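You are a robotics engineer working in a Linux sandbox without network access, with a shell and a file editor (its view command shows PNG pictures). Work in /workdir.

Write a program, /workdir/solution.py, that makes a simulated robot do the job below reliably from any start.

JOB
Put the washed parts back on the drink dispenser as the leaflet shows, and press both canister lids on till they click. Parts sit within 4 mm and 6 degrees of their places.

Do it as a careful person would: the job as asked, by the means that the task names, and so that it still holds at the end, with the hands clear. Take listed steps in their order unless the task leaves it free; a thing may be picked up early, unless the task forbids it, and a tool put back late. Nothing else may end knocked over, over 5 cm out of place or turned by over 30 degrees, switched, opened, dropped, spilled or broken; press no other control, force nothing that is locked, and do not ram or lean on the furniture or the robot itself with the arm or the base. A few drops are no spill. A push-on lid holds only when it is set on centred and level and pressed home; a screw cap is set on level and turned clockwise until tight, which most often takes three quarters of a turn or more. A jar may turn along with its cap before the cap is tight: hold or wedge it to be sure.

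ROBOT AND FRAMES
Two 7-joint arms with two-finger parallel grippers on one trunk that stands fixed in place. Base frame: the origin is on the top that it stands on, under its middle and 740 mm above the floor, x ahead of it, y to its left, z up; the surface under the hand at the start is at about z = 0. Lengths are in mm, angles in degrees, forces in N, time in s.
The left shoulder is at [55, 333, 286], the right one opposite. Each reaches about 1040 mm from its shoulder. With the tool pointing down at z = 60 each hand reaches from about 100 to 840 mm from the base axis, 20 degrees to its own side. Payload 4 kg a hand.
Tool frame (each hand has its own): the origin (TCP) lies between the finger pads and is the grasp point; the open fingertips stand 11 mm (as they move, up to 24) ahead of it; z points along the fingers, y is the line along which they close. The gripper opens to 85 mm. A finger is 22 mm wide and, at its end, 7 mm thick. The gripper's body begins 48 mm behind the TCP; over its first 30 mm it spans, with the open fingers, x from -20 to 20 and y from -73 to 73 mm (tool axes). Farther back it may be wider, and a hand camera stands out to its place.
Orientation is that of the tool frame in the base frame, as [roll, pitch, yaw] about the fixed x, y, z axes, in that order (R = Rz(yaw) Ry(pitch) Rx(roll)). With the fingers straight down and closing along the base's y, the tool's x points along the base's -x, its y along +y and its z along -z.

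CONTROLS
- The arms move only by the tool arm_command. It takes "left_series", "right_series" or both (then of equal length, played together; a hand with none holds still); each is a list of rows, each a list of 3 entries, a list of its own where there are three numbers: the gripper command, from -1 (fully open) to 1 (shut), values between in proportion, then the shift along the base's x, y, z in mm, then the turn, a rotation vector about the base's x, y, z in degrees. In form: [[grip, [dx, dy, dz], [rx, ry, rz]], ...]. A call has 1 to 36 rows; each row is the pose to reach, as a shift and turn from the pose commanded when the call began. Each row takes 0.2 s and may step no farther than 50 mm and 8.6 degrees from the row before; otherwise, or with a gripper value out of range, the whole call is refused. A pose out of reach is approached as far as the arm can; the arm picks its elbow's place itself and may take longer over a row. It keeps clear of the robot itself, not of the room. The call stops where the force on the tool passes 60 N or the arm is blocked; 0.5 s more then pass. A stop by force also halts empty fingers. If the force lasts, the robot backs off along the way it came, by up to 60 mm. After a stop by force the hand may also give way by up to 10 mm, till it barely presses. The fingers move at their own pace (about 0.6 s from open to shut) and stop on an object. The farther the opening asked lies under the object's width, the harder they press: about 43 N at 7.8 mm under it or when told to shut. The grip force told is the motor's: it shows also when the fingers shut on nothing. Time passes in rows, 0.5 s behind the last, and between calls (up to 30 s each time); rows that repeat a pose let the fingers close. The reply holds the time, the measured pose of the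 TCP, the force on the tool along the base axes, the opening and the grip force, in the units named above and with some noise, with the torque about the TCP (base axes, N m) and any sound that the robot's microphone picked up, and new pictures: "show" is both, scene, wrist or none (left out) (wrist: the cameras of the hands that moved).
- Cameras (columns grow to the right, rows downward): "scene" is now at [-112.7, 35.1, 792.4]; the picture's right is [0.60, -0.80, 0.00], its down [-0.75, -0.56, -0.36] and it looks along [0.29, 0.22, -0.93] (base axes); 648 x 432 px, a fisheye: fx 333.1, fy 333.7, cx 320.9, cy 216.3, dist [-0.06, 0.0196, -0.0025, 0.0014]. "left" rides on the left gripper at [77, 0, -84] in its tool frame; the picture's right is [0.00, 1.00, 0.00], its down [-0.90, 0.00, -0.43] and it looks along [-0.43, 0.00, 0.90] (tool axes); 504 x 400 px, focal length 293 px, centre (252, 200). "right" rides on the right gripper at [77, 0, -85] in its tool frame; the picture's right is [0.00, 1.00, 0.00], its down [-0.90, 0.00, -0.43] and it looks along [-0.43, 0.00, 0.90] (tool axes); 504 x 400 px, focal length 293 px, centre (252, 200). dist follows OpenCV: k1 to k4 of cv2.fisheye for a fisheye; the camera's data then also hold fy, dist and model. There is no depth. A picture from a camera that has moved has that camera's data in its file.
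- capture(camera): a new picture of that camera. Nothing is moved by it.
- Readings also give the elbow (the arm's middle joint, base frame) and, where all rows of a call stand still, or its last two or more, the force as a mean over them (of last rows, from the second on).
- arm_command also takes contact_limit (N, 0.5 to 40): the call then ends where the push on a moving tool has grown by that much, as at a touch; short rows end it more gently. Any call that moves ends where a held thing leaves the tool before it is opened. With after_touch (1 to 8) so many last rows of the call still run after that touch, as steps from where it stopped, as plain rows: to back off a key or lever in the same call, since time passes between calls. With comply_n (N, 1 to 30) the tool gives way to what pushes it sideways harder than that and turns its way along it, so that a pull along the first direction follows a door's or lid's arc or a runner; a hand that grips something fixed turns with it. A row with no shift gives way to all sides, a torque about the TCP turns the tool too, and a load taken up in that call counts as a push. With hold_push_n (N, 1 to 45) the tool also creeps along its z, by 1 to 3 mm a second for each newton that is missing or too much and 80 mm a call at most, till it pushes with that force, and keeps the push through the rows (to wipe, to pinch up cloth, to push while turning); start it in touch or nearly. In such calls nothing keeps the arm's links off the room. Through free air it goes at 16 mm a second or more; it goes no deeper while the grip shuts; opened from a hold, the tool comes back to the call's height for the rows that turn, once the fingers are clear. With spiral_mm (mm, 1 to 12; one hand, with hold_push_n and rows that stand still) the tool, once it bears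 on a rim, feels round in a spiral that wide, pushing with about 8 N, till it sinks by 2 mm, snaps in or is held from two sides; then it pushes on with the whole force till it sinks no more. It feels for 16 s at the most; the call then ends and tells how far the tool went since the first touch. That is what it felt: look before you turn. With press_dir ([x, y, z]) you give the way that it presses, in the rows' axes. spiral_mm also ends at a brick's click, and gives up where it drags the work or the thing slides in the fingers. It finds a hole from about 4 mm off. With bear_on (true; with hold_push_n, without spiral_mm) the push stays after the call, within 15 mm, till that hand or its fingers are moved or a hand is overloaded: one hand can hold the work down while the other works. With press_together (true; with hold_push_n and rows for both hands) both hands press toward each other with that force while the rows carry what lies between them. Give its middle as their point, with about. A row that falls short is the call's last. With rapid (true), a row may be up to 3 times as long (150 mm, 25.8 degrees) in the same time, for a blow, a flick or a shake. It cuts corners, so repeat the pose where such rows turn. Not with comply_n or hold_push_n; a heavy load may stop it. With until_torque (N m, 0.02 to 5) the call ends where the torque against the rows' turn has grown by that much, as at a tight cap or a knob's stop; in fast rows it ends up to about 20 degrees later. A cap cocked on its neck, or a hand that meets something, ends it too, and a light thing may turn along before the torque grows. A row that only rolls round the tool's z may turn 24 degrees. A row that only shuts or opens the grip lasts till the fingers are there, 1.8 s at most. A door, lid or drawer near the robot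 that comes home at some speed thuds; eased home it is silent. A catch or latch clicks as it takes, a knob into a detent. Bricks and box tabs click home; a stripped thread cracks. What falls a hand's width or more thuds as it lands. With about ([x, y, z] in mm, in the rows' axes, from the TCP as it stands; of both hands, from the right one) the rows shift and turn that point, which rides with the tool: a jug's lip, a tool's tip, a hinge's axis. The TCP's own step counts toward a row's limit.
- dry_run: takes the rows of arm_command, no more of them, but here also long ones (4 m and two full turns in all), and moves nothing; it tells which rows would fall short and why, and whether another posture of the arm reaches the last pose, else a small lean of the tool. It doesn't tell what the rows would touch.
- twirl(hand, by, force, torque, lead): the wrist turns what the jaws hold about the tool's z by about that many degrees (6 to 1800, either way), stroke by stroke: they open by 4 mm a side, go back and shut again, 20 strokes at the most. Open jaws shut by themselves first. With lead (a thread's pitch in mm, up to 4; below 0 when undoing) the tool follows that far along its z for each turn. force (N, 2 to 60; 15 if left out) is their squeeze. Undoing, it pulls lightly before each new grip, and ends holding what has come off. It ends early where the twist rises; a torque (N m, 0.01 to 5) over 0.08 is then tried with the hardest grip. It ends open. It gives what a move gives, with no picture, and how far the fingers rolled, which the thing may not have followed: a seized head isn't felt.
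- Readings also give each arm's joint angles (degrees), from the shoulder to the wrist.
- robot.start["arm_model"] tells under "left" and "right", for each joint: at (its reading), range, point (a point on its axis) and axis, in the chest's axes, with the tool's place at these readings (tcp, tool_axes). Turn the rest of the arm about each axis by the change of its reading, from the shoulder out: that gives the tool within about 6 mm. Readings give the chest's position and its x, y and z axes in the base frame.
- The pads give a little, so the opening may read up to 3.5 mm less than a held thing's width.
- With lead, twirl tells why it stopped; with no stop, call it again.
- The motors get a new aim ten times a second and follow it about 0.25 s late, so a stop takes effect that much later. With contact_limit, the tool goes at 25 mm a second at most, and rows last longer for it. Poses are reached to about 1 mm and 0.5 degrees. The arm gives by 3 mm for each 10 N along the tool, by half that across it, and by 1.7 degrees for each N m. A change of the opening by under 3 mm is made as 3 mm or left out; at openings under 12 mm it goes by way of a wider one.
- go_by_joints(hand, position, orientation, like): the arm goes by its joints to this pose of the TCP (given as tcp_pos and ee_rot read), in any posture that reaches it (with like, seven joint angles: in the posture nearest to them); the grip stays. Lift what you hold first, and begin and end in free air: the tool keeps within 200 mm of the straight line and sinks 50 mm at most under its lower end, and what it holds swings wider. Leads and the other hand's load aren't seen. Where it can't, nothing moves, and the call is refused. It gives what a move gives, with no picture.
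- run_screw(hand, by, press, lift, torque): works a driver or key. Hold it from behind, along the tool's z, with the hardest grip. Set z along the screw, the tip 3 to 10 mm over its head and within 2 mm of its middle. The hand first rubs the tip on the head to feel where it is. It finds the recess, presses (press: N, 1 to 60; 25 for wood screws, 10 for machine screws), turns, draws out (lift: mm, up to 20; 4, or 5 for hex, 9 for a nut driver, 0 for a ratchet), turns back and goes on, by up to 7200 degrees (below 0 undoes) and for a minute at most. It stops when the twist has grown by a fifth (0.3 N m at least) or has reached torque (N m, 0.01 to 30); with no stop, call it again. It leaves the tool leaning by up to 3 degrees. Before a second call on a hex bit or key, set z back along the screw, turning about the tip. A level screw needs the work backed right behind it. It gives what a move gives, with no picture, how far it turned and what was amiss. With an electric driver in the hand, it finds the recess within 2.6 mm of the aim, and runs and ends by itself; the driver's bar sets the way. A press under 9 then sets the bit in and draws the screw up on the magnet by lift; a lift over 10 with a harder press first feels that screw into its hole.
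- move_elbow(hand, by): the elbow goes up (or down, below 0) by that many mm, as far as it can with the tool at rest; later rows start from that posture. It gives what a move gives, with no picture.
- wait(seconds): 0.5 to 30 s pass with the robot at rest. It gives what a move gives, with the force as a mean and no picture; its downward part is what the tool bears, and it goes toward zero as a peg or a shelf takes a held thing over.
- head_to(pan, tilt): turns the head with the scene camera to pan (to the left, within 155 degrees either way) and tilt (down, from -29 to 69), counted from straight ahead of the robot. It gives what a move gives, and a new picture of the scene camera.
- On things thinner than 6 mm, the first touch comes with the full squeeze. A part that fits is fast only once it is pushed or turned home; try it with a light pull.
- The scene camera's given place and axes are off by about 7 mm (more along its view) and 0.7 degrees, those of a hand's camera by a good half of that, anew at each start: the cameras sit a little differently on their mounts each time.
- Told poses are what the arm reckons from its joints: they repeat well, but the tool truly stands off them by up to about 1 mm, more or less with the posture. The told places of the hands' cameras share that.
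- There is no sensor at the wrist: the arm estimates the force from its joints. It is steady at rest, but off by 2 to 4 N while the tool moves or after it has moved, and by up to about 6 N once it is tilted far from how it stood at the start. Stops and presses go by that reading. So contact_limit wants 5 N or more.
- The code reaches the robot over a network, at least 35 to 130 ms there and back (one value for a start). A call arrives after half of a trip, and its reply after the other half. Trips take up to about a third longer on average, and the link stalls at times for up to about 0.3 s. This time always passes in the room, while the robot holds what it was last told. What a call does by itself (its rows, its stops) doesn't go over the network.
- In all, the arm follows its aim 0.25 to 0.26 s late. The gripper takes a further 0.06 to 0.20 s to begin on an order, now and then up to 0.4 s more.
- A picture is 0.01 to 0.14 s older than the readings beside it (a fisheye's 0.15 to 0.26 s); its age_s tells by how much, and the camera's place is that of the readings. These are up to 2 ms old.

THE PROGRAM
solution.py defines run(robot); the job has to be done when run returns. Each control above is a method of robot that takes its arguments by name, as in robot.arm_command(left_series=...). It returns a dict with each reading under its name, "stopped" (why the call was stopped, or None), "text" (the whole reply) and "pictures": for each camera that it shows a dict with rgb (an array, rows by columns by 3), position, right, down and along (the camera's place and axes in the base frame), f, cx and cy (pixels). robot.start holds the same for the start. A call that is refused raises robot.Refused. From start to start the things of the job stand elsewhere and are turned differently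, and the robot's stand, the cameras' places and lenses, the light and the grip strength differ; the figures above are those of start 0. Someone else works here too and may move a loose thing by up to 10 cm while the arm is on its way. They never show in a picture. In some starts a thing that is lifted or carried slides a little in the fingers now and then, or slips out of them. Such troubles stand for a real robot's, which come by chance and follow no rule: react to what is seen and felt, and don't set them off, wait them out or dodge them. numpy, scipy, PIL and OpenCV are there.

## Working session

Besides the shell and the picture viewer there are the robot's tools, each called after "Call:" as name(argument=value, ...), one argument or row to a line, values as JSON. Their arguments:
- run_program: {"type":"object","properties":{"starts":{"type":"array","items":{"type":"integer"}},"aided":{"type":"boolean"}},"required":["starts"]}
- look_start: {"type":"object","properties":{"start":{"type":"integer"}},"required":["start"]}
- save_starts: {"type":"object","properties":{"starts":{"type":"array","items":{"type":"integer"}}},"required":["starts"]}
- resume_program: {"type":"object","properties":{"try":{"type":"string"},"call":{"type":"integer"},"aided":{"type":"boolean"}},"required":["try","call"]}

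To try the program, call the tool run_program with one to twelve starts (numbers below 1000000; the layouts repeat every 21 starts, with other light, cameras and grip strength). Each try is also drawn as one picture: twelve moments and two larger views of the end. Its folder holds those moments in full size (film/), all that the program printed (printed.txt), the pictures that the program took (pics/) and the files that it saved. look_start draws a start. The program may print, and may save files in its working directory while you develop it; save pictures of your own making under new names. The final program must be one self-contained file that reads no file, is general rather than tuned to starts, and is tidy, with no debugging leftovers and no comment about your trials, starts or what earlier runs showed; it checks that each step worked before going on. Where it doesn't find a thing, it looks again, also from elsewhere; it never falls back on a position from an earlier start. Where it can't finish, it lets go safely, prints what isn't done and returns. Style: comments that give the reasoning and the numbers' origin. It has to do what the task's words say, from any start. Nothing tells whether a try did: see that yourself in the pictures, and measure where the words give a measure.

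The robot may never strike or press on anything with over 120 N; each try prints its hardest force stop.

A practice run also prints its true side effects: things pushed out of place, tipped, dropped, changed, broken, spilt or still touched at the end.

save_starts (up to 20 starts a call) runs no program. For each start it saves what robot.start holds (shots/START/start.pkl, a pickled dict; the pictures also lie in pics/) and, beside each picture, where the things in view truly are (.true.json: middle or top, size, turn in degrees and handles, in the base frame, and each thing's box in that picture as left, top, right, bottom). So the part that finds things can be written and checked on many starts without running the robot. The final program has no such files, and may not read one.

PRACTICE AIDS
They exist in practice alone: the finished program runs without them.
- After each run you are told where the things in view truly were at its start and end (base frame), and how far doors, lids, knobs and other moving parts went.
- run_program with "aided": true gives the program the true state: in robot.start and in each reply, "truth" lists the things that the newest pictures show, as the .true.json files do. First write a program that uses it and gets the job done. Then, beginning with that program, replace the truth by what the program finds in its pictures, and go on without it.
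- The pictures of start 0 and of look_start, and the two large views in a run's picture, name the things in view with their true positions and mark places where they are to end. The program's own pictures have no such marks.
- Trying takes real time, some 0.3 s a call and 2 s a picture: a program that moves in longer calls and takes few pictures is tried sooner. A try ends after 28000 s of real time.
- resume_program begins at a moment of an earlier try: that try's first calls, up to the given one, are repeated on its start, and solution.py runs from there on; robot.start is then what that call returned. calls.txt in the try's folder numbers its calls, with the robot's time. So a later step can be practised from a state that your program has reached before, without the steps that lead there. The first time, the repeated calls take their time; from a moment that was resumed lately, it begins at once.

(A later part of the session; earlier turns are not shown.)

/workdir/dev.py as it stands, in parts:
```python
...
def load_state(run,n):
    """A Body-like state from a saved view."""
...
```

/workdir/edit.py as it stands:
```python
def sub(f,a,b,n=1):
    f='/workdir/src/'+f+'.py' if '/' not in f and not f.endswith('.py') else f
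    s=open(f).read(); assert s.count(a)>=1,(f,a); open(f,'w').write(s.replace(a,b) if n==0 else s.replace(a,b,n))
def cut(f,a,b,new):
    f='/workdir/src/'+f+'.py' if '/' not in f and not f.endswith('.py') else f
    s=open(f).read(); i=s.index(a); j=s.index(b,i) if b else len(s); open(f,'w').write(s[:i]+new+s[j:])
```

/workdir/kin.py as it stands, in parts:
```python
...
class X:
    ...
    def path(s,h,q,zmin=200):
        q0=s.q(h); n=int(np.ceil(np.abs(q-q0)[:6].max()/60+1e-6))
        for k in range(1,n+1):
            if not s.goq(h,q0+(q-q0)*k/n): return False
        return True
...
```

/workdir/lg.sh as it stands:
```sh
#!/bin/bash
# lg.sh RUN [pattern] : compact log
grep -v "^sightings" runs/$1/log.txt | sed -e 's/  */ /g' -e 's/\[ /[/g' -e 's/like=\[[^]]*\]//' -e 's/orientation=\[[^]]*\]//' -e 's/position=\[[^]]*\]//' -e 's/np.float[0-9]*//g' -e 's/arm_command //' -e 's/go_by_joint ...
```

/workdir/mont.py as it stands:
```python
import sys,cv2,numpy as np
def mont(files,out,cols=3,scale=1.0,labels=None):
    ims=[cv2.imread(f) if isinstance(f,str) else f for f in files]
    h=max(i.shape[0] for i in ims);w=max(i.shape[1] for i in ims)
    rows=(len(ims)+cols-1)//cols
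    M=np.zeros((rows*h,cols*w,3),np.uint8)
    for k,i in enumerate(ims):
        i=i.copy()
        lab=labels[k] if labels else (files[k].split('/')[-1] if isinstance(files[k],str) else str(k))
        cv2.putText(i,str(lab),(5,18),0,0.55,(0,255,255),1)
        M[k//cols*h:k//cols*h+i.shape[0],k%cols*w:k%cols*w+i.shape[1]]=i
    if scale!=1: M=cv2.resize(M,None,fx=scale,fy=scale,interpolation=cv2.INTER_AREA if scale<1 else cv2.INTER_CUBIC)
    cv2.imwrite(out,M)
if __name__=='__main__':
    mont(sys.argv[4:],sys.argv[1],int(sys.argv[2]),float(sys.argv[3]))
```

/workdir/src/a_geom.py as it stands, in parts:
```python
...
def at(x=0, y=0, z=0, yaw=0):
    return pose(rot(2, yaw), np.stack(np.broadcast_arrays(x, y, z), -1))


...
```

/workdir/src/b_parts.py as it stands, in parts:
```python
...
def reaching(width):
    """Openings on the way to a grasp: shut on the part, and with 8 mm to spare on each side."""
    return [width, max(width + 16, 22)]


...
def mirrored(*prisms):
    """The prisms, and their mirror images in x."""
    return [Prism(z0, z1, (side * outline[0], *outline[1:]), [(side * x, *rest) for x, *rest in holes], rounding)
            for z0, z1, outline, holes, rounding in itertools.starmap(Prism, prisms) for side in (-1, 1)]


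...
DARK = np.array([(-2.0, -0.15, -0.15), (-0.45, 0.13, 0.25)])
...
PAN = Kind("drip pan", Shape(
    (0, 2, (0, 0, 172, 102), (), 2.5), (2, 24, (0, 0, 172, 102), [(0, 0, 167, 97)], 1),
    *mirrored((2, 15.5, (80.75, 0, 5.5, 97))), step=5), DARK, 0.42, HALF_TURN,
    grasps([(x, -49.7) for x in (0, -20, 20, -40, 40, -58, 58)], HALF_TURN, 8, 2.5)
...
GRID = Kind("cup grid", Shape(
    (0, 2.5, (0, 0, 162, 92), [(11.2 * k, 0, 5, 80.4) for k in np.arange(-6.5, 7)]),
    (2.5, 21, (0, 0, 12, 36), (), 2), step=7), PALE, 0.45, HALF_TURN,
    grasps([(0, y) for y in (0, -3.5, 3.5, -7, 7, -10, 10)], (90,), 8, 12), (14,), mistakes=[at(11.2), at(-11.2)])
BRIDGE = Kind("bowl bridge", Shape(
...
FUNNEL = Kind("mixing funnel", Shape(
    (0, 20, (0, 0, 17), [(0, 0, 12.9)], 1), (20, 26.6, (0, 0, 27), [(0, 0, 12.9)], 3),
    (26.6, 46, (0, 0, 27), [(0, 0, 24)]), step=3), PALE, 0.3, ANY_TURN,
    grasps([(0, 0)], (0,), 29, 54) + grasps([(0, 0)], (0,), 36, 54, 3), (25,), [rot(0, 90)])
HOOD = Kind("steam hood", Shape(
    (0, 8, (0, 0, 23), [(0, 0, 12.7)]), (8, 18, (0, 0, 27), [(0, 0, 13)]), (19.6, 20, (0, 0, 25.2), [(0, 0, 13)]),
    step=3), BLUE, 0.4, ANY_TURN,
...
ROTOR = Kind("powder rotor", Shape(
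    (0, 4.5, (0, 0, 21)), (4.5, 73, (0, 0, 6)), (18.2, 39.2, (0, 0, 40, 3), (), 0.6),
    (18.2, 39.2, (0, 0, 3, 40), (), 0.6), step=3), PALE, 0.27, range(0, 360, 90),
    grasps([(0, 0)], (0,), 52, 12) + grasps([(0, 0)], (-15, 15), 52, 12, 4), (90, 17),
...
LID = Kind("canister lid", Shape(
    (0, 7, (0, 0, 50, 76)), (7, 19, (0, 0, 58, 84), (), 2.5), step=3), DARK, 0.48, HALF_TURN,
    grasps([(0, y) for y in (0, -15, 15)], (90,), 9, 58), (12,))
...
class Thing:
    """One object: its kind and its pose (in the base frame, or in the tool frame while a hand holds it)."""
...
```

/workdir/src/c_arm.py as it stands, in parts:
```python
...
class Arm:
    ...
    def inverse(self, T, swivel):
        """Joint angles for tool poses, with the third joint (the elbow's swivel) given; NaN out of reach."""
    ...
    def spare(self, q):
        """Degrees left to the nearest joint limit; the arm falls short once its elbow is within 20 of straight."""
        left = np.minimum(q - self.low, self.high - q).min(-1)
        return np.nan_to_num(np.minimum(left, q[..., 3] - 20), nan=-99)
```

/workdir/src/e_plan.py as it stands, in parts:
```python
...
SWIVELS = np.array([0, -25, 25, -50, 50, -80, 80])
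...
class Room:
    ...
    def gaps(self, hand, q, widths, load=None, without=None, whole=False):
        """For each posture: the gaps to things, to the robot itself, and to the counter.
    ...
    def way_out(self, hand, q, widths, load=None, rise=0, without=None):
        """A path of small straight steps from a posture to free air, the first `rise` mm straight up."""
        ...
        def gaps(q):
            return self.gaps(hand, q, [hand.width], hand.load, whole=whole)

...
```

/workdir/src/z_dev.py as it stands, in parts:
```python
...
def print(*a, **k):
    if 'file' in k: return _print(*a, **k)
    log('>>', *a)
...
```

```bash
cd /workdir; python3 - <<'E'
from edit import *
cut('b_parts','''    (0, 2, (0, 0, 172, 102)''','''step=5), DARK''','''    (0, 2.5, (0, 0, 172.6, 102), (), 2.5), (2.5, 24, (0, 0, 172.6, 102), [(0, 0, 167.6, 97)], 1.3),
    *mirrored((5, 15.3, (81, 0, 5.6, 97))), ''')
cut('b_parts','''    (0, 2.5, (0, 0, 162, 92)''','''step=7)''','''    (0, 4.8, (0, 0, 162, 91.6), [(11.15 * k, 0, 5.6, 80) for k in np.arange(-6.5, 7)]),
    (4.8, 21, (0, 0, 12, 36), (), 2.5), ''')
sub('b_parts','mistakes=[at(11.2), at(-11.2)]','mistakes=[at(11.15), at(-11.15)]')
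sub('b_parts','(0, 8, (0, 0, 23), [(0, 0, 12.7)]), (8, 18, (0, 0, 27), [(0, 0, 13)]), (19.6, 20,','(0, 7.6, (0, 0, 23), [(0, 0, 13)]), (7.6, 18, (0, 0, 27), [(0, 0, 13)]), (19.6, 20,')
sub('b_parts','''(4.5, 73, (0, 0, 6)), (18.2, 39.2, (0, 0, 40, 3), (), 0.6),
    (18.2, 39.2, (0, 0, 3, 40), (), 0.6), step=3)''','''(4.5, 72.3, (0, 0, 6), (), 0.6), (18.2, 39.7, (0, 0, 40, 3), (), 0.9),
    (18.2, 39.7, (0, 0, 3, 40), (), 0.9), step=3)''')
sub('b_parts','(7, 19, (0, 0, 58, 84), (), 2.5)','(7, 18.8, (0, 0, 58, 84), (), 3)')
sub('b_parts','''(0, 20, (0, 0, 17), [(0, 0, 12.9)], 1), (20, 26.6, (0, 0, 27), [(0, 0, 12.9)], 3),
    (26.6, 46,''','''(0, 20.3, (0, 0, 17), [(0, 0, 12.9)], 1), (20.3, 27, (0, 0, 27), [(0, 0, 12.9)], 3),
    (27, 46,''')
E
./lg.sh 022_start34 "refresh|below|not where|fallen|PLAN|view" | sed -n '/PLAN.*cup/,$p' | cut -c1-190 | head -24; ls runs/022_start34/v*.pkl | tail -1
cat > /tmp/t31.py <<'E'
import sys; sys.path.insert(0,'/workdir')
from dev import *
run=sys.argv[1]; n=int(sorted(glob.glob(f'runs/{run}/v*.pkl'))[-1][-7:-4])
b=load_state(run,n); room=b.room
room.things=[t for t in room.things if t.kind is not GRID]; g=Thing(GRID,at(154,37,0,4)); room.things.append(g)
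for h in b.hands:
    for gr in GRID.takes:
        if abs(gr.tool[1,3]+0)>12: continue
        for T in g.T@GRID.turns@gr.tool:
            q=h.arm.inverse(T,SWIVELS); sp=h.arm.spare(q); ok=sp>0.5
            if ok.any():
                G=room.gaps(h,q[ok],reaching(12),None,g); i=G[:,1].argmax()
                if G[i,1]>0: print(h.side,gr.tool[:3,3],gr.tool[1,2].round(2),q[ok][i].round(),G[i],room.way_out(h,q[ok][i],reaching(12),Thing(GRID,inv(gr.tool)),30,g) is not None)
E
python3 /tmp/t31.py 022_start34 | awk 'NR%4==0' | head -30
```

```text
PLAN 0.7s ('right', 'cup grid', 42, [0. , -3.5, 32.5], [0.0, 0.0, -1.0], [66.8, 39.9, 0. , 108.1, -0. , 32. , 26.9], [76.9, 68.3, 0. , 35. , 0. , 76.8, 103.2])
 view 19 right [225.9 147.6 233.5]
refresh 0.5s True cup grid [232.2 65.6 0. ] [0.82, 1.0] ([0.2, -1.4, 0. , -0.4], 0)
 view 20 right [225.6 146.1 142.1]
>> below ((0.10165716442266612), (0.8362204724409449)) [-2. -0.9 0. -0. 0. -0.2]
>> the cup grid is not where it was
PLAN 0.7s ('right', 'cup grid', 41, [0. , -3.5, 32.5], [0.0, 0.0, -1.0], [66.5, 39.7, 0. , 108.5, -0. , 31.7, 27.1], [76.9, 68.3, 0. , 35. , 0. , 76.8, 103.2])
 view 21 right [143.9 321. 319.3]
preview ('dispenser', [-1.2, -0.4, -0. , -0. ]) ('pan', [-1.4, 0.2, -0. , -0.1])
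 view 22 right [226.8 145.4 233. ]
refresh 0.5s True cup grid [153.8 35. -0. ] [0.76, 0.98] ([-0.2, -2. , -0. , -0.4], 0)
>> the cup grid is not where it was
runs/022_start34/v022.pkl
left [-0.  -2.8 34.3] 0.21 [ 33.  42. -50. 143. -78. -28. -85.] [40.  15.4  8.5] False
left [ 0.   5.5 34.9] -0.41 [ 35.  78. -80. 107.  62.  91. 128.] [40.   1.9  8.9] False
left [ 0.  10.  32.6] -0.74 [ 53.  73. -50.  84.  38.  96. 151.] [40.  15.2  9.1] True
left [-0.  -6.3 34.3] 0.21 [ 21.  66. -80. 143. -84. -62. -80.] [40.  17.7  8.5] False
left [ 0.   2.  34.9] -0.41 [  76.   43.    0.  109.    5.   52. -174.] [40.   2.2  8.9] False
left [ 0.   3.5 32.5] 0.0 [ 72.  31.   0. 133.   0.  16.  14.] [40.   7.6  8. ] False
left [ 0.   6.3 34.3] -0.21 [ 21.  66. -80. 143. -84. -62. 100.] [40.  17.7  8.5] False
left [-0.  -4.4 34.3] 0.59 [77. 51.  0. 98.  6. 67.  5.] [40.   4.7  9.1] False
left [ 0.  -7.  32.5] 0.0 [ 107.   39.   50.  135.  -62.   34. -101.] [40.   9.3  8. ] True
left [ 0.  -4.2 34.3] -0.21 [  92.   37.   25.  122.  -20.   36. -147.] [40.   3.1  8.5] False
left [ 0.   7.  32.5] 0.0 [107.  39.  50. 135. -62.  34.  79.] [40.   9.3  8. ] True
left [ 0.   9.8 34.3] -0.21 [ 21.  66. -80. 144. -84. -62.  99.] [40.  20.1  8.5] False
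left [-0.  -3.  32.6] 0.74 [ 52.  72. -50.  86.  38.  95. -29.] [40.  12.2  9.1] False
left [ 0.  -7.2 34.3] -0.21 [ 56.  39. -25. 122.  28.  38. 163.] [40.   3.9  8.5] False
left [ 0.  10.  32.5] 0.0 [107.  39.  50. 135. -62.  33.  79.] [40.  10.9  8. ] True
left [-0.   4.5 34.9] 0.41 [ 44.  55. -50. 109.  42.  66. -33.] [40.   3.5  8.9] False
right [ 0.   0.  32.5] 0.0 [ 42.  48. -50. 118.  58.  43. -36.] [40.   6.1  8. ] False
right [ 0.   2.8 34.3] -0.21 [ 37.  45. -50. 130.  83.  29. -57.] [40.   2.2  8.5] False
right [ 0.   5.5 34.9] -0.41 [ 20.  73. -80. 141. -69. -62. 106.] [24.   1.9  8.9] False
right [ 0.  -3.5 32.5] 0.0 [ 76.  36.   0. 119.   0.  25.  18.] [40.   7.6  8. ] False
right [ 0.  -0.7 34.3] -0.21 [ 72.  33.   0. 130. -40.   7.  62.] [40.   2.5  8.5] False
right [ 0.   2.  34.9] -0.41 [ 31.  48. -50. 140. -51. -29.  83.] [40.   2.2  8.9] False
right [ 0.   3.5 32.5] 0.0 [  76.   36.    0.  119.    0.   25. -162.] [40.   7.6  8. ] False
right [ 0.   6.3 34.3] -0.21 [ 62.  45. -25. 106.  27.  48. 171.] [40.  17.7  8.5] False
right [ 0.   9.  34.9] -0.41 [ 65.  52. -25.  93.  25.  66. 172.] [40.  31.   8.9] False
right [-0.  -6.5 32.6] 0.74 [ 62.  77. -50.  68.  42. 106. -20.] [26.4  0.8  9.1] False
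right [-0.  -9.8 34.3] 0.21 [ 48.  54. -50. 104.  47.  60. -27.] [40.  20.1  8.5] True
right [ 0.  -1.5 34.9] -0.41 [ 32.  48. -50. 140. -52. -29.  83.] [40.   2.8  8.9] False
right [ 0.   7.  32.5] 0.0 [ 93.  37.  25. 121. -32.  28.  50.] [40.   3.7  8. ] False
right [ 0.   9.8 34.3] -0.21 [ 71.  33.   0. 132. -48.   6.  71.] [40.   2.3  8.5] False
```

```bash
cd /workdir; wc -l src/*; cat build.sh; cat src/a_geom.py src/b_parts.py
```

```text
  195 src/a_geom.py
  176 src/b_parts.py
   77 src/c_arm.py
  251 src/d_vision.py
  249 src/e_plan.py
  138 src/f_body.py
  279 src/g_find.py
  295 src/h_job.py
   75 src/z_dev.py
 1735 total
#!/bin/sh
cd /workdir
if [ "$1" = final ]; then cat src/[a-y]_*.py > solution.py; else cat src/[a-z]_*.py > solution.py; fi
python3 -m py_compile solution.py
"""Puts the washed parts back on the drink dispenser, in the order of its leaflet.

Every part has a small solid model. The models are found in the pictures by their edges, they keep
the arms clear of the room, and they are measured again in the hand just before a part is set down.
Lengths are in mm, angles in degrees, forces in N; poses are 4 x 4 matrices.
"""
import itertools
import re
from collections import namedtuple
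from contextlib import suppress

import cv2
import numpy as np
from numpy.linalg import inv, norm
from scipy.sparse.csgraph import dijkstra
from scipy.spatial.transform import Rotation


class Trouble(Exception):
    """A step did not work out; the caller may look again and retry."""


# ---------------------------------------------------------------------------------- geometry

def rot(axis, degrees):
    """Rotation matrices about x, y or z (axis 0, 1, 2), for one angle or an array of them."""
    angle = np.radians(degrees)
    i, j = (axis + 1) % 3, (axis + 2) % 3
    R = np.zeros(np.shape(angle) + (3, 3))
    R[..., axis, axis] = 1
    R[..., i, i] = R[..., j, j] = np.cos(angle)
    R[..., j, i] = np.sin(angle)
    R[..., i, j] = -np.sin(angle)
    return R


def pose(R, p=(0, 0, 0)):
    R, p = np.asarray(R, float), np.asarray(p, float)
    T = np.zeros(np.broadcast_shapes(R.shape[:-2], p.shape[:-1]) + (4, 4))
    T[..., :3, :3], T[..., :3, 3], T[..., 3, 3] = R, p, 1
    return T


def at(x=0, y=0, z=0, yaw=0):
    return pose(rot(2, yaw), np.stack(np.broadcast_arrays(x, y, z), -1))


def shifted(T, by):
    return pose(T[..., :3, :3], T[..., :3, 3] + by)


def apply(T, points):
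    return points @ np.swapaxes(T[..., :3, :3], -1, -2) + T[..., None, :3, 3]


def nudge(six):
    """The pose for a shift and a rotation vector."""
    six = np.asarray(six, float)
    return pose(Rotation.from_rotvec(six[..., 3:], degrees=True).as_matrix(), six[..., :3])


def difference(A, B):
    """Shift and rotation vector that lead from pose A to pose B, in the axes they are given in."""
    turn = Rotation.from_matrix(B[:3, :3] @ A[:3, :3].T).as_rotvec(degrees=True)
    return np.r_[B[:3, 3] - A[:3, 3], turn]


def near(A, B, shift, turn):
    off = difference(A, B)
    return norm(off[:3]) < shift and norm(off[3:]) < turn


def yaw_of(T):
    return np.degrees(np.arctan2(T[1, 0], T[0, 0]))


def outline_distance(outline, xy):
    """Signed distance to a circle (x, y, radius) or a rectangle (x, y, width, depth)."""
    dx, dy = xy[..., 0] - outline[0], xy[..., 1] - outline[1]
    if len(outline) == 3:
        return np.hypot(dx, dy) - outline[2]
    return corner_distance(np.abs(dx) - outline[2] / 2, np.abs(dy) - outline[3] / 2)


def corner_distance(a, b):
    """Signed distance to the overlap of two regions at right angles, from the distances to each."""
    return np.hypot(np.maximum(a, 0), np.maximum(b, 0)) + np.minimum(np.maximum(a, b), 0)


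Prism = namedtuple("Prism", "bottom top outline holes rounding", defaults=((), 0))


class Shape:
    """A solid made of upright prisms; these may have holes, and their outer edges may be rounded."""

    def __init__(self, *prisms, step=4.0):
        self.prisms = [Prism(z0, z1, np.array(outline, float), [np.array(hole, float) for hole in holes], rounding)
                       for z0, z1, outline, holes, rounding in itertools.starmap(Prism, prisms)]
        self.step = step
        runs = [run for z0, z1, outline, holes, rounding in self.prisms for curve in (outline, *holes)
                for run in self._edge_runs(curve, z0, z1, rounding * (curve is outline))]
        points, tangents, rounding = (np.concatenate(part) for part in zip(*runs))
        # A true edge has solid in one or three of the four quadrants round it; seams have two or four.
        u = np.where(np.abs(tangents[:, 2:]) > 0.5, [1.0, 0, 0], [0, 0, 1.0])
        quadrants = np.array([(a * u, b * np.cross(tangents, u)) for a in (-1, 1) for b in (-1, 1)])
        solid = self.distance(points + 0.2 * quadrants.sum(1)) < 0
        true = solid.sum(0) % 2 == 1
        self.points, self.tangents = points[true], tangents[true]
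        self.rounding = (rounding * (solid.sum(0) == 1))[true, None]
        self.faces = -quadrants[solid.argmax(0), :, np.arange(len(points))][true]  # outward normals
        low, high = self.points.min(0), self.points.max(0)
        self.middle, self.half = (low + high) / 2, (high - low) / 2
        # A thinned set of the edge points stands for the part in collision checks.
        self.hull = self.points[np.unique(np.round(self.points / 16), axis=0, return_index=True)[1]]

    def _spread(self, length, trim=0, least=1):
        """Even shares of a length, with its ends left out."""
        count = max(least, round(length / self.step))
        return (trim + (np.arange(count) + 0.5) / count * (length - 2 * trim)) / length

    def _edge_runs(self, curve, z0, z1, rounding):
        if len(curve) == 3:
            turn = rot(2, 360 * self._spread(2 * np.pi * curve[2], least=10))
            return [(turn[..., 0] * curve[2] + [*curve[:2], z], turn[..., 1], np.full(len(turn), rounding))
                    for z in (z0, z1)]
        corners = curve[:2] + np.array([[-1, -1], [1, -1], [1, 1], [-1, 1]]) * curve[2:] / 2
        runs = []
        for a, b in zip(corners, np.roll(corners, 1, 0)):
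            for start, end in (((*a, z0), (*b, z0)), ((*a, z1), (*b, z1)), ((*a, z0), (*a, z1))):
                way = np.subtract(end, start)
                along = self._spread(norm(way), min(rounding, norm(way) / 2))[:, None]
                runs.append((start + along * way, np.ones_like(along) * way / norm(way), np.full(len(along), rounding)))
        return runs

    def distance(self, points):
        nearest = np.inf
        for z0, z1, outline, holes, _ in self.prisms:
            flat = outline_distance(outline, points)
            for hole in holes:
                flat = np.maximum(flat, -outline_distance(hole, points))
            rise = np.abs(points[..., 2] - (z0 + z1) / 2) - (z1 - z0) / 2
            nearest = np.minimum(nearest, corner_distance(flat, rise))
        return nearest

    def hides(self, points, eye, grow=-0.12):
        """Whether the solid, grown by a margin, lies between each point and the eye."""
        ray = eye - points
        ray[np.abs(ray) < 1e-9] = 1e-9
        hidden = np.zeros(len(points), bool)
        for z0, z1, outline, holes, _ in self.prisms:
            a, b = (z0 - grow - points[:, 2]) / ray[:, 2], (z1 + grow - points[:, 2]) / ray[:, 2]
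            enter, leave = np.maximum(np.minimum(a, b), 0), np.minimum(np.maximum(a, b), 1)
            p, d = points[:, :2] - outline[:2], ray[:, :2]
            if len(outline) == 3:
                square = (d * d).sum(1)
                mid = -(p * d).sum(1) / square
                half = np.sqrt(np.maximum(mid ** 2 - ((p * p).sum(1) - (outline[2] + grow) ** 2) / square, 0))
                enter, leave = np.maximum(enter, mid - half), np.minimum(leave, mid + half)
            else:
                a, b = (-outline[2:] / 2 - grow - p) / d, (outline[2:] / 2 + grow - p) / d
                enter = np.maximum(enter, np.minimum(a, b).max(1))
                leave = np.minimum(leave, np.maximum(a, b).min(1))
            hit = np.flatnonzero(leave > enter)
            for hole in holes:
                ends = points[hit] + np.stack([enter[hit], leave[hit]])[..., None] * ray[hit]
                hit = hit[outline_distance(hole, ends).max(0) > -grow]
            hidden[hit] = True
        return hidden

    def edges(self, eye):
        """Points and tangents of the edges, and of the outlines of round sides, that show from the eye.

        A rounded edge shows where the line of sight grazes it. Seen from the front it is only a soft
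        change of shade, so its tangents are made short, which makes them count for less.
        """
        facing = (self.faces * (eye - self.points)[:, None]).sum(2)
        soft = (facing > 0).all(1, keepdims=True)
        normal = (np.where(soft, 1, np.abs(facing[:, ::-1]) + 1e-9)[..., None] * self.faces).sum(1)
        inward = self.rounding * (normal / norm(normal, axis=1, keepdims=True) - self.faces.sum(1))
        points, tangents = [self.points], [self.tangents / (1 + soft * self.rounding)]
        for z0, z1, outline, _, rounding in self.prisms:
            if len(outline) == 3:
                dx, dy = eye[:2] - outline[:2]
                z = z0 + self._spread(z1 - z0, rounding) * (z1 - z0)
                for side in (-1, 1):
                    angle = np.arctan2(dy, dx) + side * np.arccos(outline[2] / max(outline[2], np.hypot(dx, dy)))
                    xy = outline[:2] + outline[2] * np.array([np.cos(angle), np.sin(angle)])
                    points.append(np.c_[np.tile(xy, (len(z), 1)), z])
                    tangents.append(np.tile([0, 0, 1.0], (len(z), 1)))
        points, tangents = np.concatenate(points), np.concatenate(tangents)
        shown = ~self.hides(points, eye)
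        points[:len(inward)] += inward
        return points[shown], tangents[shown]


# ---------------------------------------------------------------------------------- the gripper and the parts

OPEN = 85.0
HALF_TURN, ANY_TURN = (0, 180), range(0, 360, 15)  # the turns that leave a part looking the same
DOWN = np.diag([-1.0, 1, -1])  # the tool with its fingers straight down, closing along y


def fingertip(width):
    """How far the fingertips stand ahead of the TCP: they ride on 57.5 mm links, 11 ahead when open."""
    return np.sqrt(57.5 ** 2 - (width / 2 - 5.7) ** 2) - 33


def hand_balls(width):
    """Balls (x, y, z, radius) that fill the hand, in the tool frame, at an opening."""
    tip, half = fingertip(width), width / 2
    crank = np.radians(46 * (1 - width / OPEN))  # the linkage's outer crank swings 46 degrees in all
    knuckle = np.array([30.6 + 32 * np.cos(crank - 0.19), -83.5 + 32 * np.sin(crank - 0.19)])
    elbow = np.array([half + 22, tip - 51])
    finger = [(x, half + 3.5, tip - 3.5, 3.5) for x in (-8, 0, 8)]
    finger += [(x, half + r, tip - back, r) for back, r, xs in
               ((12, 6.5, (-5, 5)), (22, 9, (-3, 3)), (34, 12.5, (0,)), (47, 11, (-9, 9))) for x in xs]
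    finger += [(x, *(elbow + share * (knuckle - elbow)), 11) for share in (0, 0.6, 1) for x in (-9, 9)]
    finger += [(0, 24, -70, 23)]
    half_body = [(x, 11, z, 8) for x in (-44, 72, 95) for z in (-90, -112)]  # cable block, camera
    half_body += [(59, 31, -152, 22)]  # sensor housing
    axis = [(0, 0, z, 42) for z in (-105, -140, -175, -210, -245, -280)] + [(55, 0, -152, 22), (50, 0, -110, 14)]
    one_side = np.array(finger + half_body, float)
    return np.concatenate([one_side, one_side * [1, -1, 1, 1], axis])


def reaching(width):
    """Openings on the way to a grasp: shut on the part, and with 8 mm to spare on each side."""
    return [width, max(width + 16, 22)]


def parting(width):
    """Openings at a seat: shut on the part, and just free of it (the jaws take no opening under 12)."""
    return [width, max(width + 6, 14)]


Grasp = namedtuple("Grasp", "tool width cost")


def grasps(spots, yaws, low, width, cost=0, tilts=(0, -12, 12, -24, 24, -36, 36, -48, 48)):
    """Grasps in a part's frame, with the fingertips no lower than `low`.

    The hand may lean about its closing line; the pads (22 wide) then move over so that their lower
    corner still covers the spot. Upright grasps near the middle cost least.
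    """
    found = []
    for (x, y), yaw, tilt in itertools.product(spots, yaws, tilts):
        R = rot(2, yaw) @ DOWN @ rot(1, tilt)
        tip = np.array([x + 11 * R[0, 2], y + 11 * R[1, 2], low + 11 * abs(R[2, 0])])
        along = abs(rot(2, yaw)[:2, 0] @ (x, y))
        found.append(Grasp(pose(R, tip - R[:, 2] * fingertip(width)), width, cost + abs(tilt) / 2 + along / 3))
    return found


class Kind:
    """What is known of a sort of thing: its solid, its colour, how it may be turned, and how it is taken."""

    def __init__(self, name, shape, colour=None, least=0.4, turns=(0,), takes=(), stages=(), sides=(), mistakes=()):
        self.name, self.shape, self.colour, self.least, self.stages = name, shape, colour, least, stages
        self.mistakes = mistakes  # moves that leave most of its edges where they were
        self.turns = at(yaw=np.array(turns))
        # Yaws to try in a search: close enough that no edge is more than 3 mm from one of them.
        step = np.degrees(6 / norm(shape.half[:2]))
        self.yaws = [0] if turns is ANY_TURN else np.arange(0, 360 / len(turns), max(step, 3))
        # The ways in which it may come to rest after a fall: upright, or on one of some sides.
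        self.rests = [pose(R, (0, 0, -(shape.points @ R[2]).min())) for R in (np.eye(3), *sides)]
        self.takes = [grasp for grasp in takes if self.clears(grasp)]

    def nearest_turn(self, goal, T):
        """Of the poses in which the part looks as it does at `goal`, the one nearest to pose T."""
        return min(goal @ self.turns, key=lambda turned: norm(difference(T, turned)[3:]))

    def clears(self, grasp):
        balls = hand_balls(reaching(grasp.width)[1])
        return (self.shape.distance(apply(grasp.tool, balls[:, :3])) - balls[:, 3]).min() > 1


def mirrored(*prisms):
    """The prisms, and their mirror images in x."""
    return [Prism(z0, z1, (side * outline[0], *outline[1:]), [(side * x, *rest) for x, *rest in holes], rounding)
            for z0, z1, outline, holes, rounding in itertools.starmap(Prism, prisms) for side in (-1, 1)]


# Colours, as the range of lightness, redness and blueness (logarithms, against the counter's).
PALE = np.array([(-0.8, -0.14, -0.17), (0.7, 0.16, 0.22)])
DARK = np.array([(-2.0, -0.15, -0.15), (-0.45, 0.13, 0.25)])
BLUE = np.array([(-1.5, -1.2, 0.1), (0.3, -0.22, 0.8)])
BROWN = np.array([(-2.8, 0.12, -0.4), (-0.5, 0.7, 0)])
YELLOW = np.array([(-1.5, 0.1, -1.8), (0.2, 0.55, -0.42)])

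# Sizes were measured on the parts' visible edges. Each frame has its origin under the middle of the
# part, and the axes that the part has on the dispenser: x to the right, y to the back. `stages` are the
# heights over its seat at which a part is about to enter something narrow, and is measured again.
DISPENSER = Kind("dispenser", Shape(
    (0, 12, (0, -1, 216, 216), (), 2.5), (12, 18, (0, -105, 174, 4), (), 0.8), (12, 165, (0, 55, 216, 104), (), 4),
    *mirrored((165, 173, (45, 55.5, 67, 93), [(45, 55.5, 61, 87)], 0.6), (12, 125, (98, -30.5, 20, 67), (), 1.5),
              (125, 139, (98, -32.5, 2.3))), step=6))
PAN = Kind("drip pan", Shape(
    (0, 2.5, (0, 0, 172.6, 102), (), 2.5), (2.5, 24, (0, 0, 172.6, 102), [(0, 0, 167.6, 97)], 1.3),
    *mirrored((5, 15.3, (81, 0, 5.6, 97))), step=5), DARK, 0.42, HALF_TURN,
    grasps([(x, -49.7) for x in (0, -20, 20, -40, 40, -58, 58)], HALF_TURN, 8, 2.5)
    + grasps([(82, 0)], (90, -90), 6, 8, 30), (120, 12))
GRID = Kind("cup grid", Shape(
    (0, 4.8, (0, 0, 162, 91.6), [(11.15 * k, 0, 5.6, 80) for k in np.arange(-6.5, 7)]),
    (4.8, 21, (0, 0, 12, 36), (), 2.5), step=7), PALE, 0.45, HALF_TURN,
    grasps([(0, y) for y in (0, -3.5, 3.5, -7, 7, -10, 10)], (90,), 8, 12), (14,), mistakes=[at(11.15), at(-11.15)])
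BRIDGE = Kind("bowl bridge", Shape(
    (0, 8, (0, 0, 216, 56), [(x, 0, r) for x, r in ((-45, 19.4), (45, 19.4), (-98, 3.5), (98, 3.5))], 0.8),
    (8, 26, (0, 0, 12, 36), (), 2)), PALE, 0.34, HALF_TURN,
    grasps([(0, y) for y in (0, -7, 7)], (90,), 11, 12), (20,))
FUNNEL = Kind("mixing funnel", Shape(
    (0, 20.3, (0, 0, 17), [(0, 0, 12.9)], 1), (20.3, 27, (0, 0, 27), [(0, 0, 12.9)], 3),
    (27, 46, (0, 0, 27), [(0, 0, 24)]), step=3), PALE, 0.3, ANY_TURN,
    grasps([(0, 0)], (0,), 29, 54) + grasps([(0, 0)], (0,), 36, 54, 3), (25,), [rot(0, 90)])
HOOD = Kind("steam hood", Shape(
    (0, 7.6, (0, 0, 23), [(0, 0, 13)]), (7.6, 18, (0, 0, 27), [(0, 0, 13)]), (19.6, 20, (0, 0, 25.2), [(0, 0, 13)]),
    step=3), BLUE, 0.4, ANY_TURN,
    grasps([(0, 0)], (0,), 9, 54), (13,))
ROTOR = Kind("powder rotor", Shape(
    (0, 4.5, (0, 0, 21)), (4.5, 72.3, (0, 0, 6), (), 0.6), (18.2, 39.7, (0, 0, 40, 3), (), 0.9),
    (18.2, 39.7, (0, 0, 3, 40), (), 0.9), step=3), PALE, 0.27, range(0, 360, 90),
    grasps([(0, 0)], (0,), 52, 12) + grasps([(0, 0)], (-15, 15), 52, 12, 4), (90, 17),
    [rot(0, 100.5) @ rot(2, 45)])
CANISTER = Shape(
    (0, 5, (0, 0, 58, 84), (), 0.6), (5, 90, (0, 0, 58, 84), [(0, 0, 52, 78)], 0.6),
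    (15, 30, (0, -69, 20, 54), (), 2), (5, 17, (0, 0, 2)))
CANISTER_TAKES = (grasps([(0, y) for y in (-3, -20, 15)], (90, -90), 66, 58)
                  + grasps([(0, -40.5), (0, 40.5)], HALF_TURN, 68, 3, 25))
COCOA, MALT = (Kind(name, CANISTER, colour, 0.35, (0,), CANISTER_TAKES, (13,),
                    [rot(1, 90), rot(1, -90), rot(0, -90)], [at(yaw=180)])
               for name, colour in (("cocoa canister", BROWN), ("malt canister", YELLOW)))
LID = Kind("canister lid", Shape(
    (0, 7, (0, 0, 50, 76)), (7, 18.8, (0, 0, 58, 84), (), 3), step=3), DARK, 0.48, HALF_TURN,
    grasps([(0, y) for y in (0, -15, 15)], (90,), 9, 58), (12,))
# An A3 sheet that leans back on an easel; the solid's own z is the sheet's normal.
LEAFLET = Kind("leaflet", Shape((-3, 0, (0, 0, 420, 297)), step=10))
EASEL = pose(rot(0, 63), (0, -28.5, 132.5))

# The leaflet's steps: each part with its seat in the dispenser's frame.
STEPS = [(PAN, at(0, -50, 12)), (GRID, at(0, -50, 27.5)), (BRIDGE, at(0, -32.5, 125)),
         (FUNNEL, at(-45, -32.5, 113)), (FUNNEL, at(45, -32.5, 113)),
         (HOOD, at(-45, -32.5, 151)), (HOOD, at(45, -32.5, 151)),
         (COCOA, at(-45, 55.5, 165)), (MALT, at(45, 55.5, 165)),
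         (ROTOR, at(-45, 55.5, 170)), (ROTOR, at(45, 55.5, 170)),
         (LID, at(-45, 55.5, 248)), (LID, at(45, 55.5, 248))]
RESTS_ON = {GRID: [PAN], FUNNEL: [BRIDGE], HOOD: [FUNNEL], ROTOR: [COCOA, MALT], LID: [COCOA, MALT]}


class Thing:
    """One object: its kind and its pose (in the base frame, or in the tool frame while a hand holds it)."""

    def __init__(self, kind, T, seat=None):
        self.kind, self.shape, self.T = kind, kind.shape, T
        self.seat = seat  # its pose in the dispenser's frame, once it has been put there

    @property
    def loose(self):
        """Whether it stands upright on the counter."""
        return self.T[2, 3] < 1 and self.T[2, 2] > 0.9999

    def overlaps(self, other):
        return any(a.shape.distance(apply(inv(a.T) @ b.T, b.shape.hull)).min() < 2
                   for a, b in ((self, other), (other, self)))


def pads(width, tool):
    """The two finger pads as a thing."""
    tip = fingertip(width)
    boxes = [(tip - 37.5, tip - 2, (0, side * (width + 7) / 2, 22, 7)) for side in (-1, 1)]
    return Thing(Kind("pads", Shape(*boxes, step=2)), tool)
```

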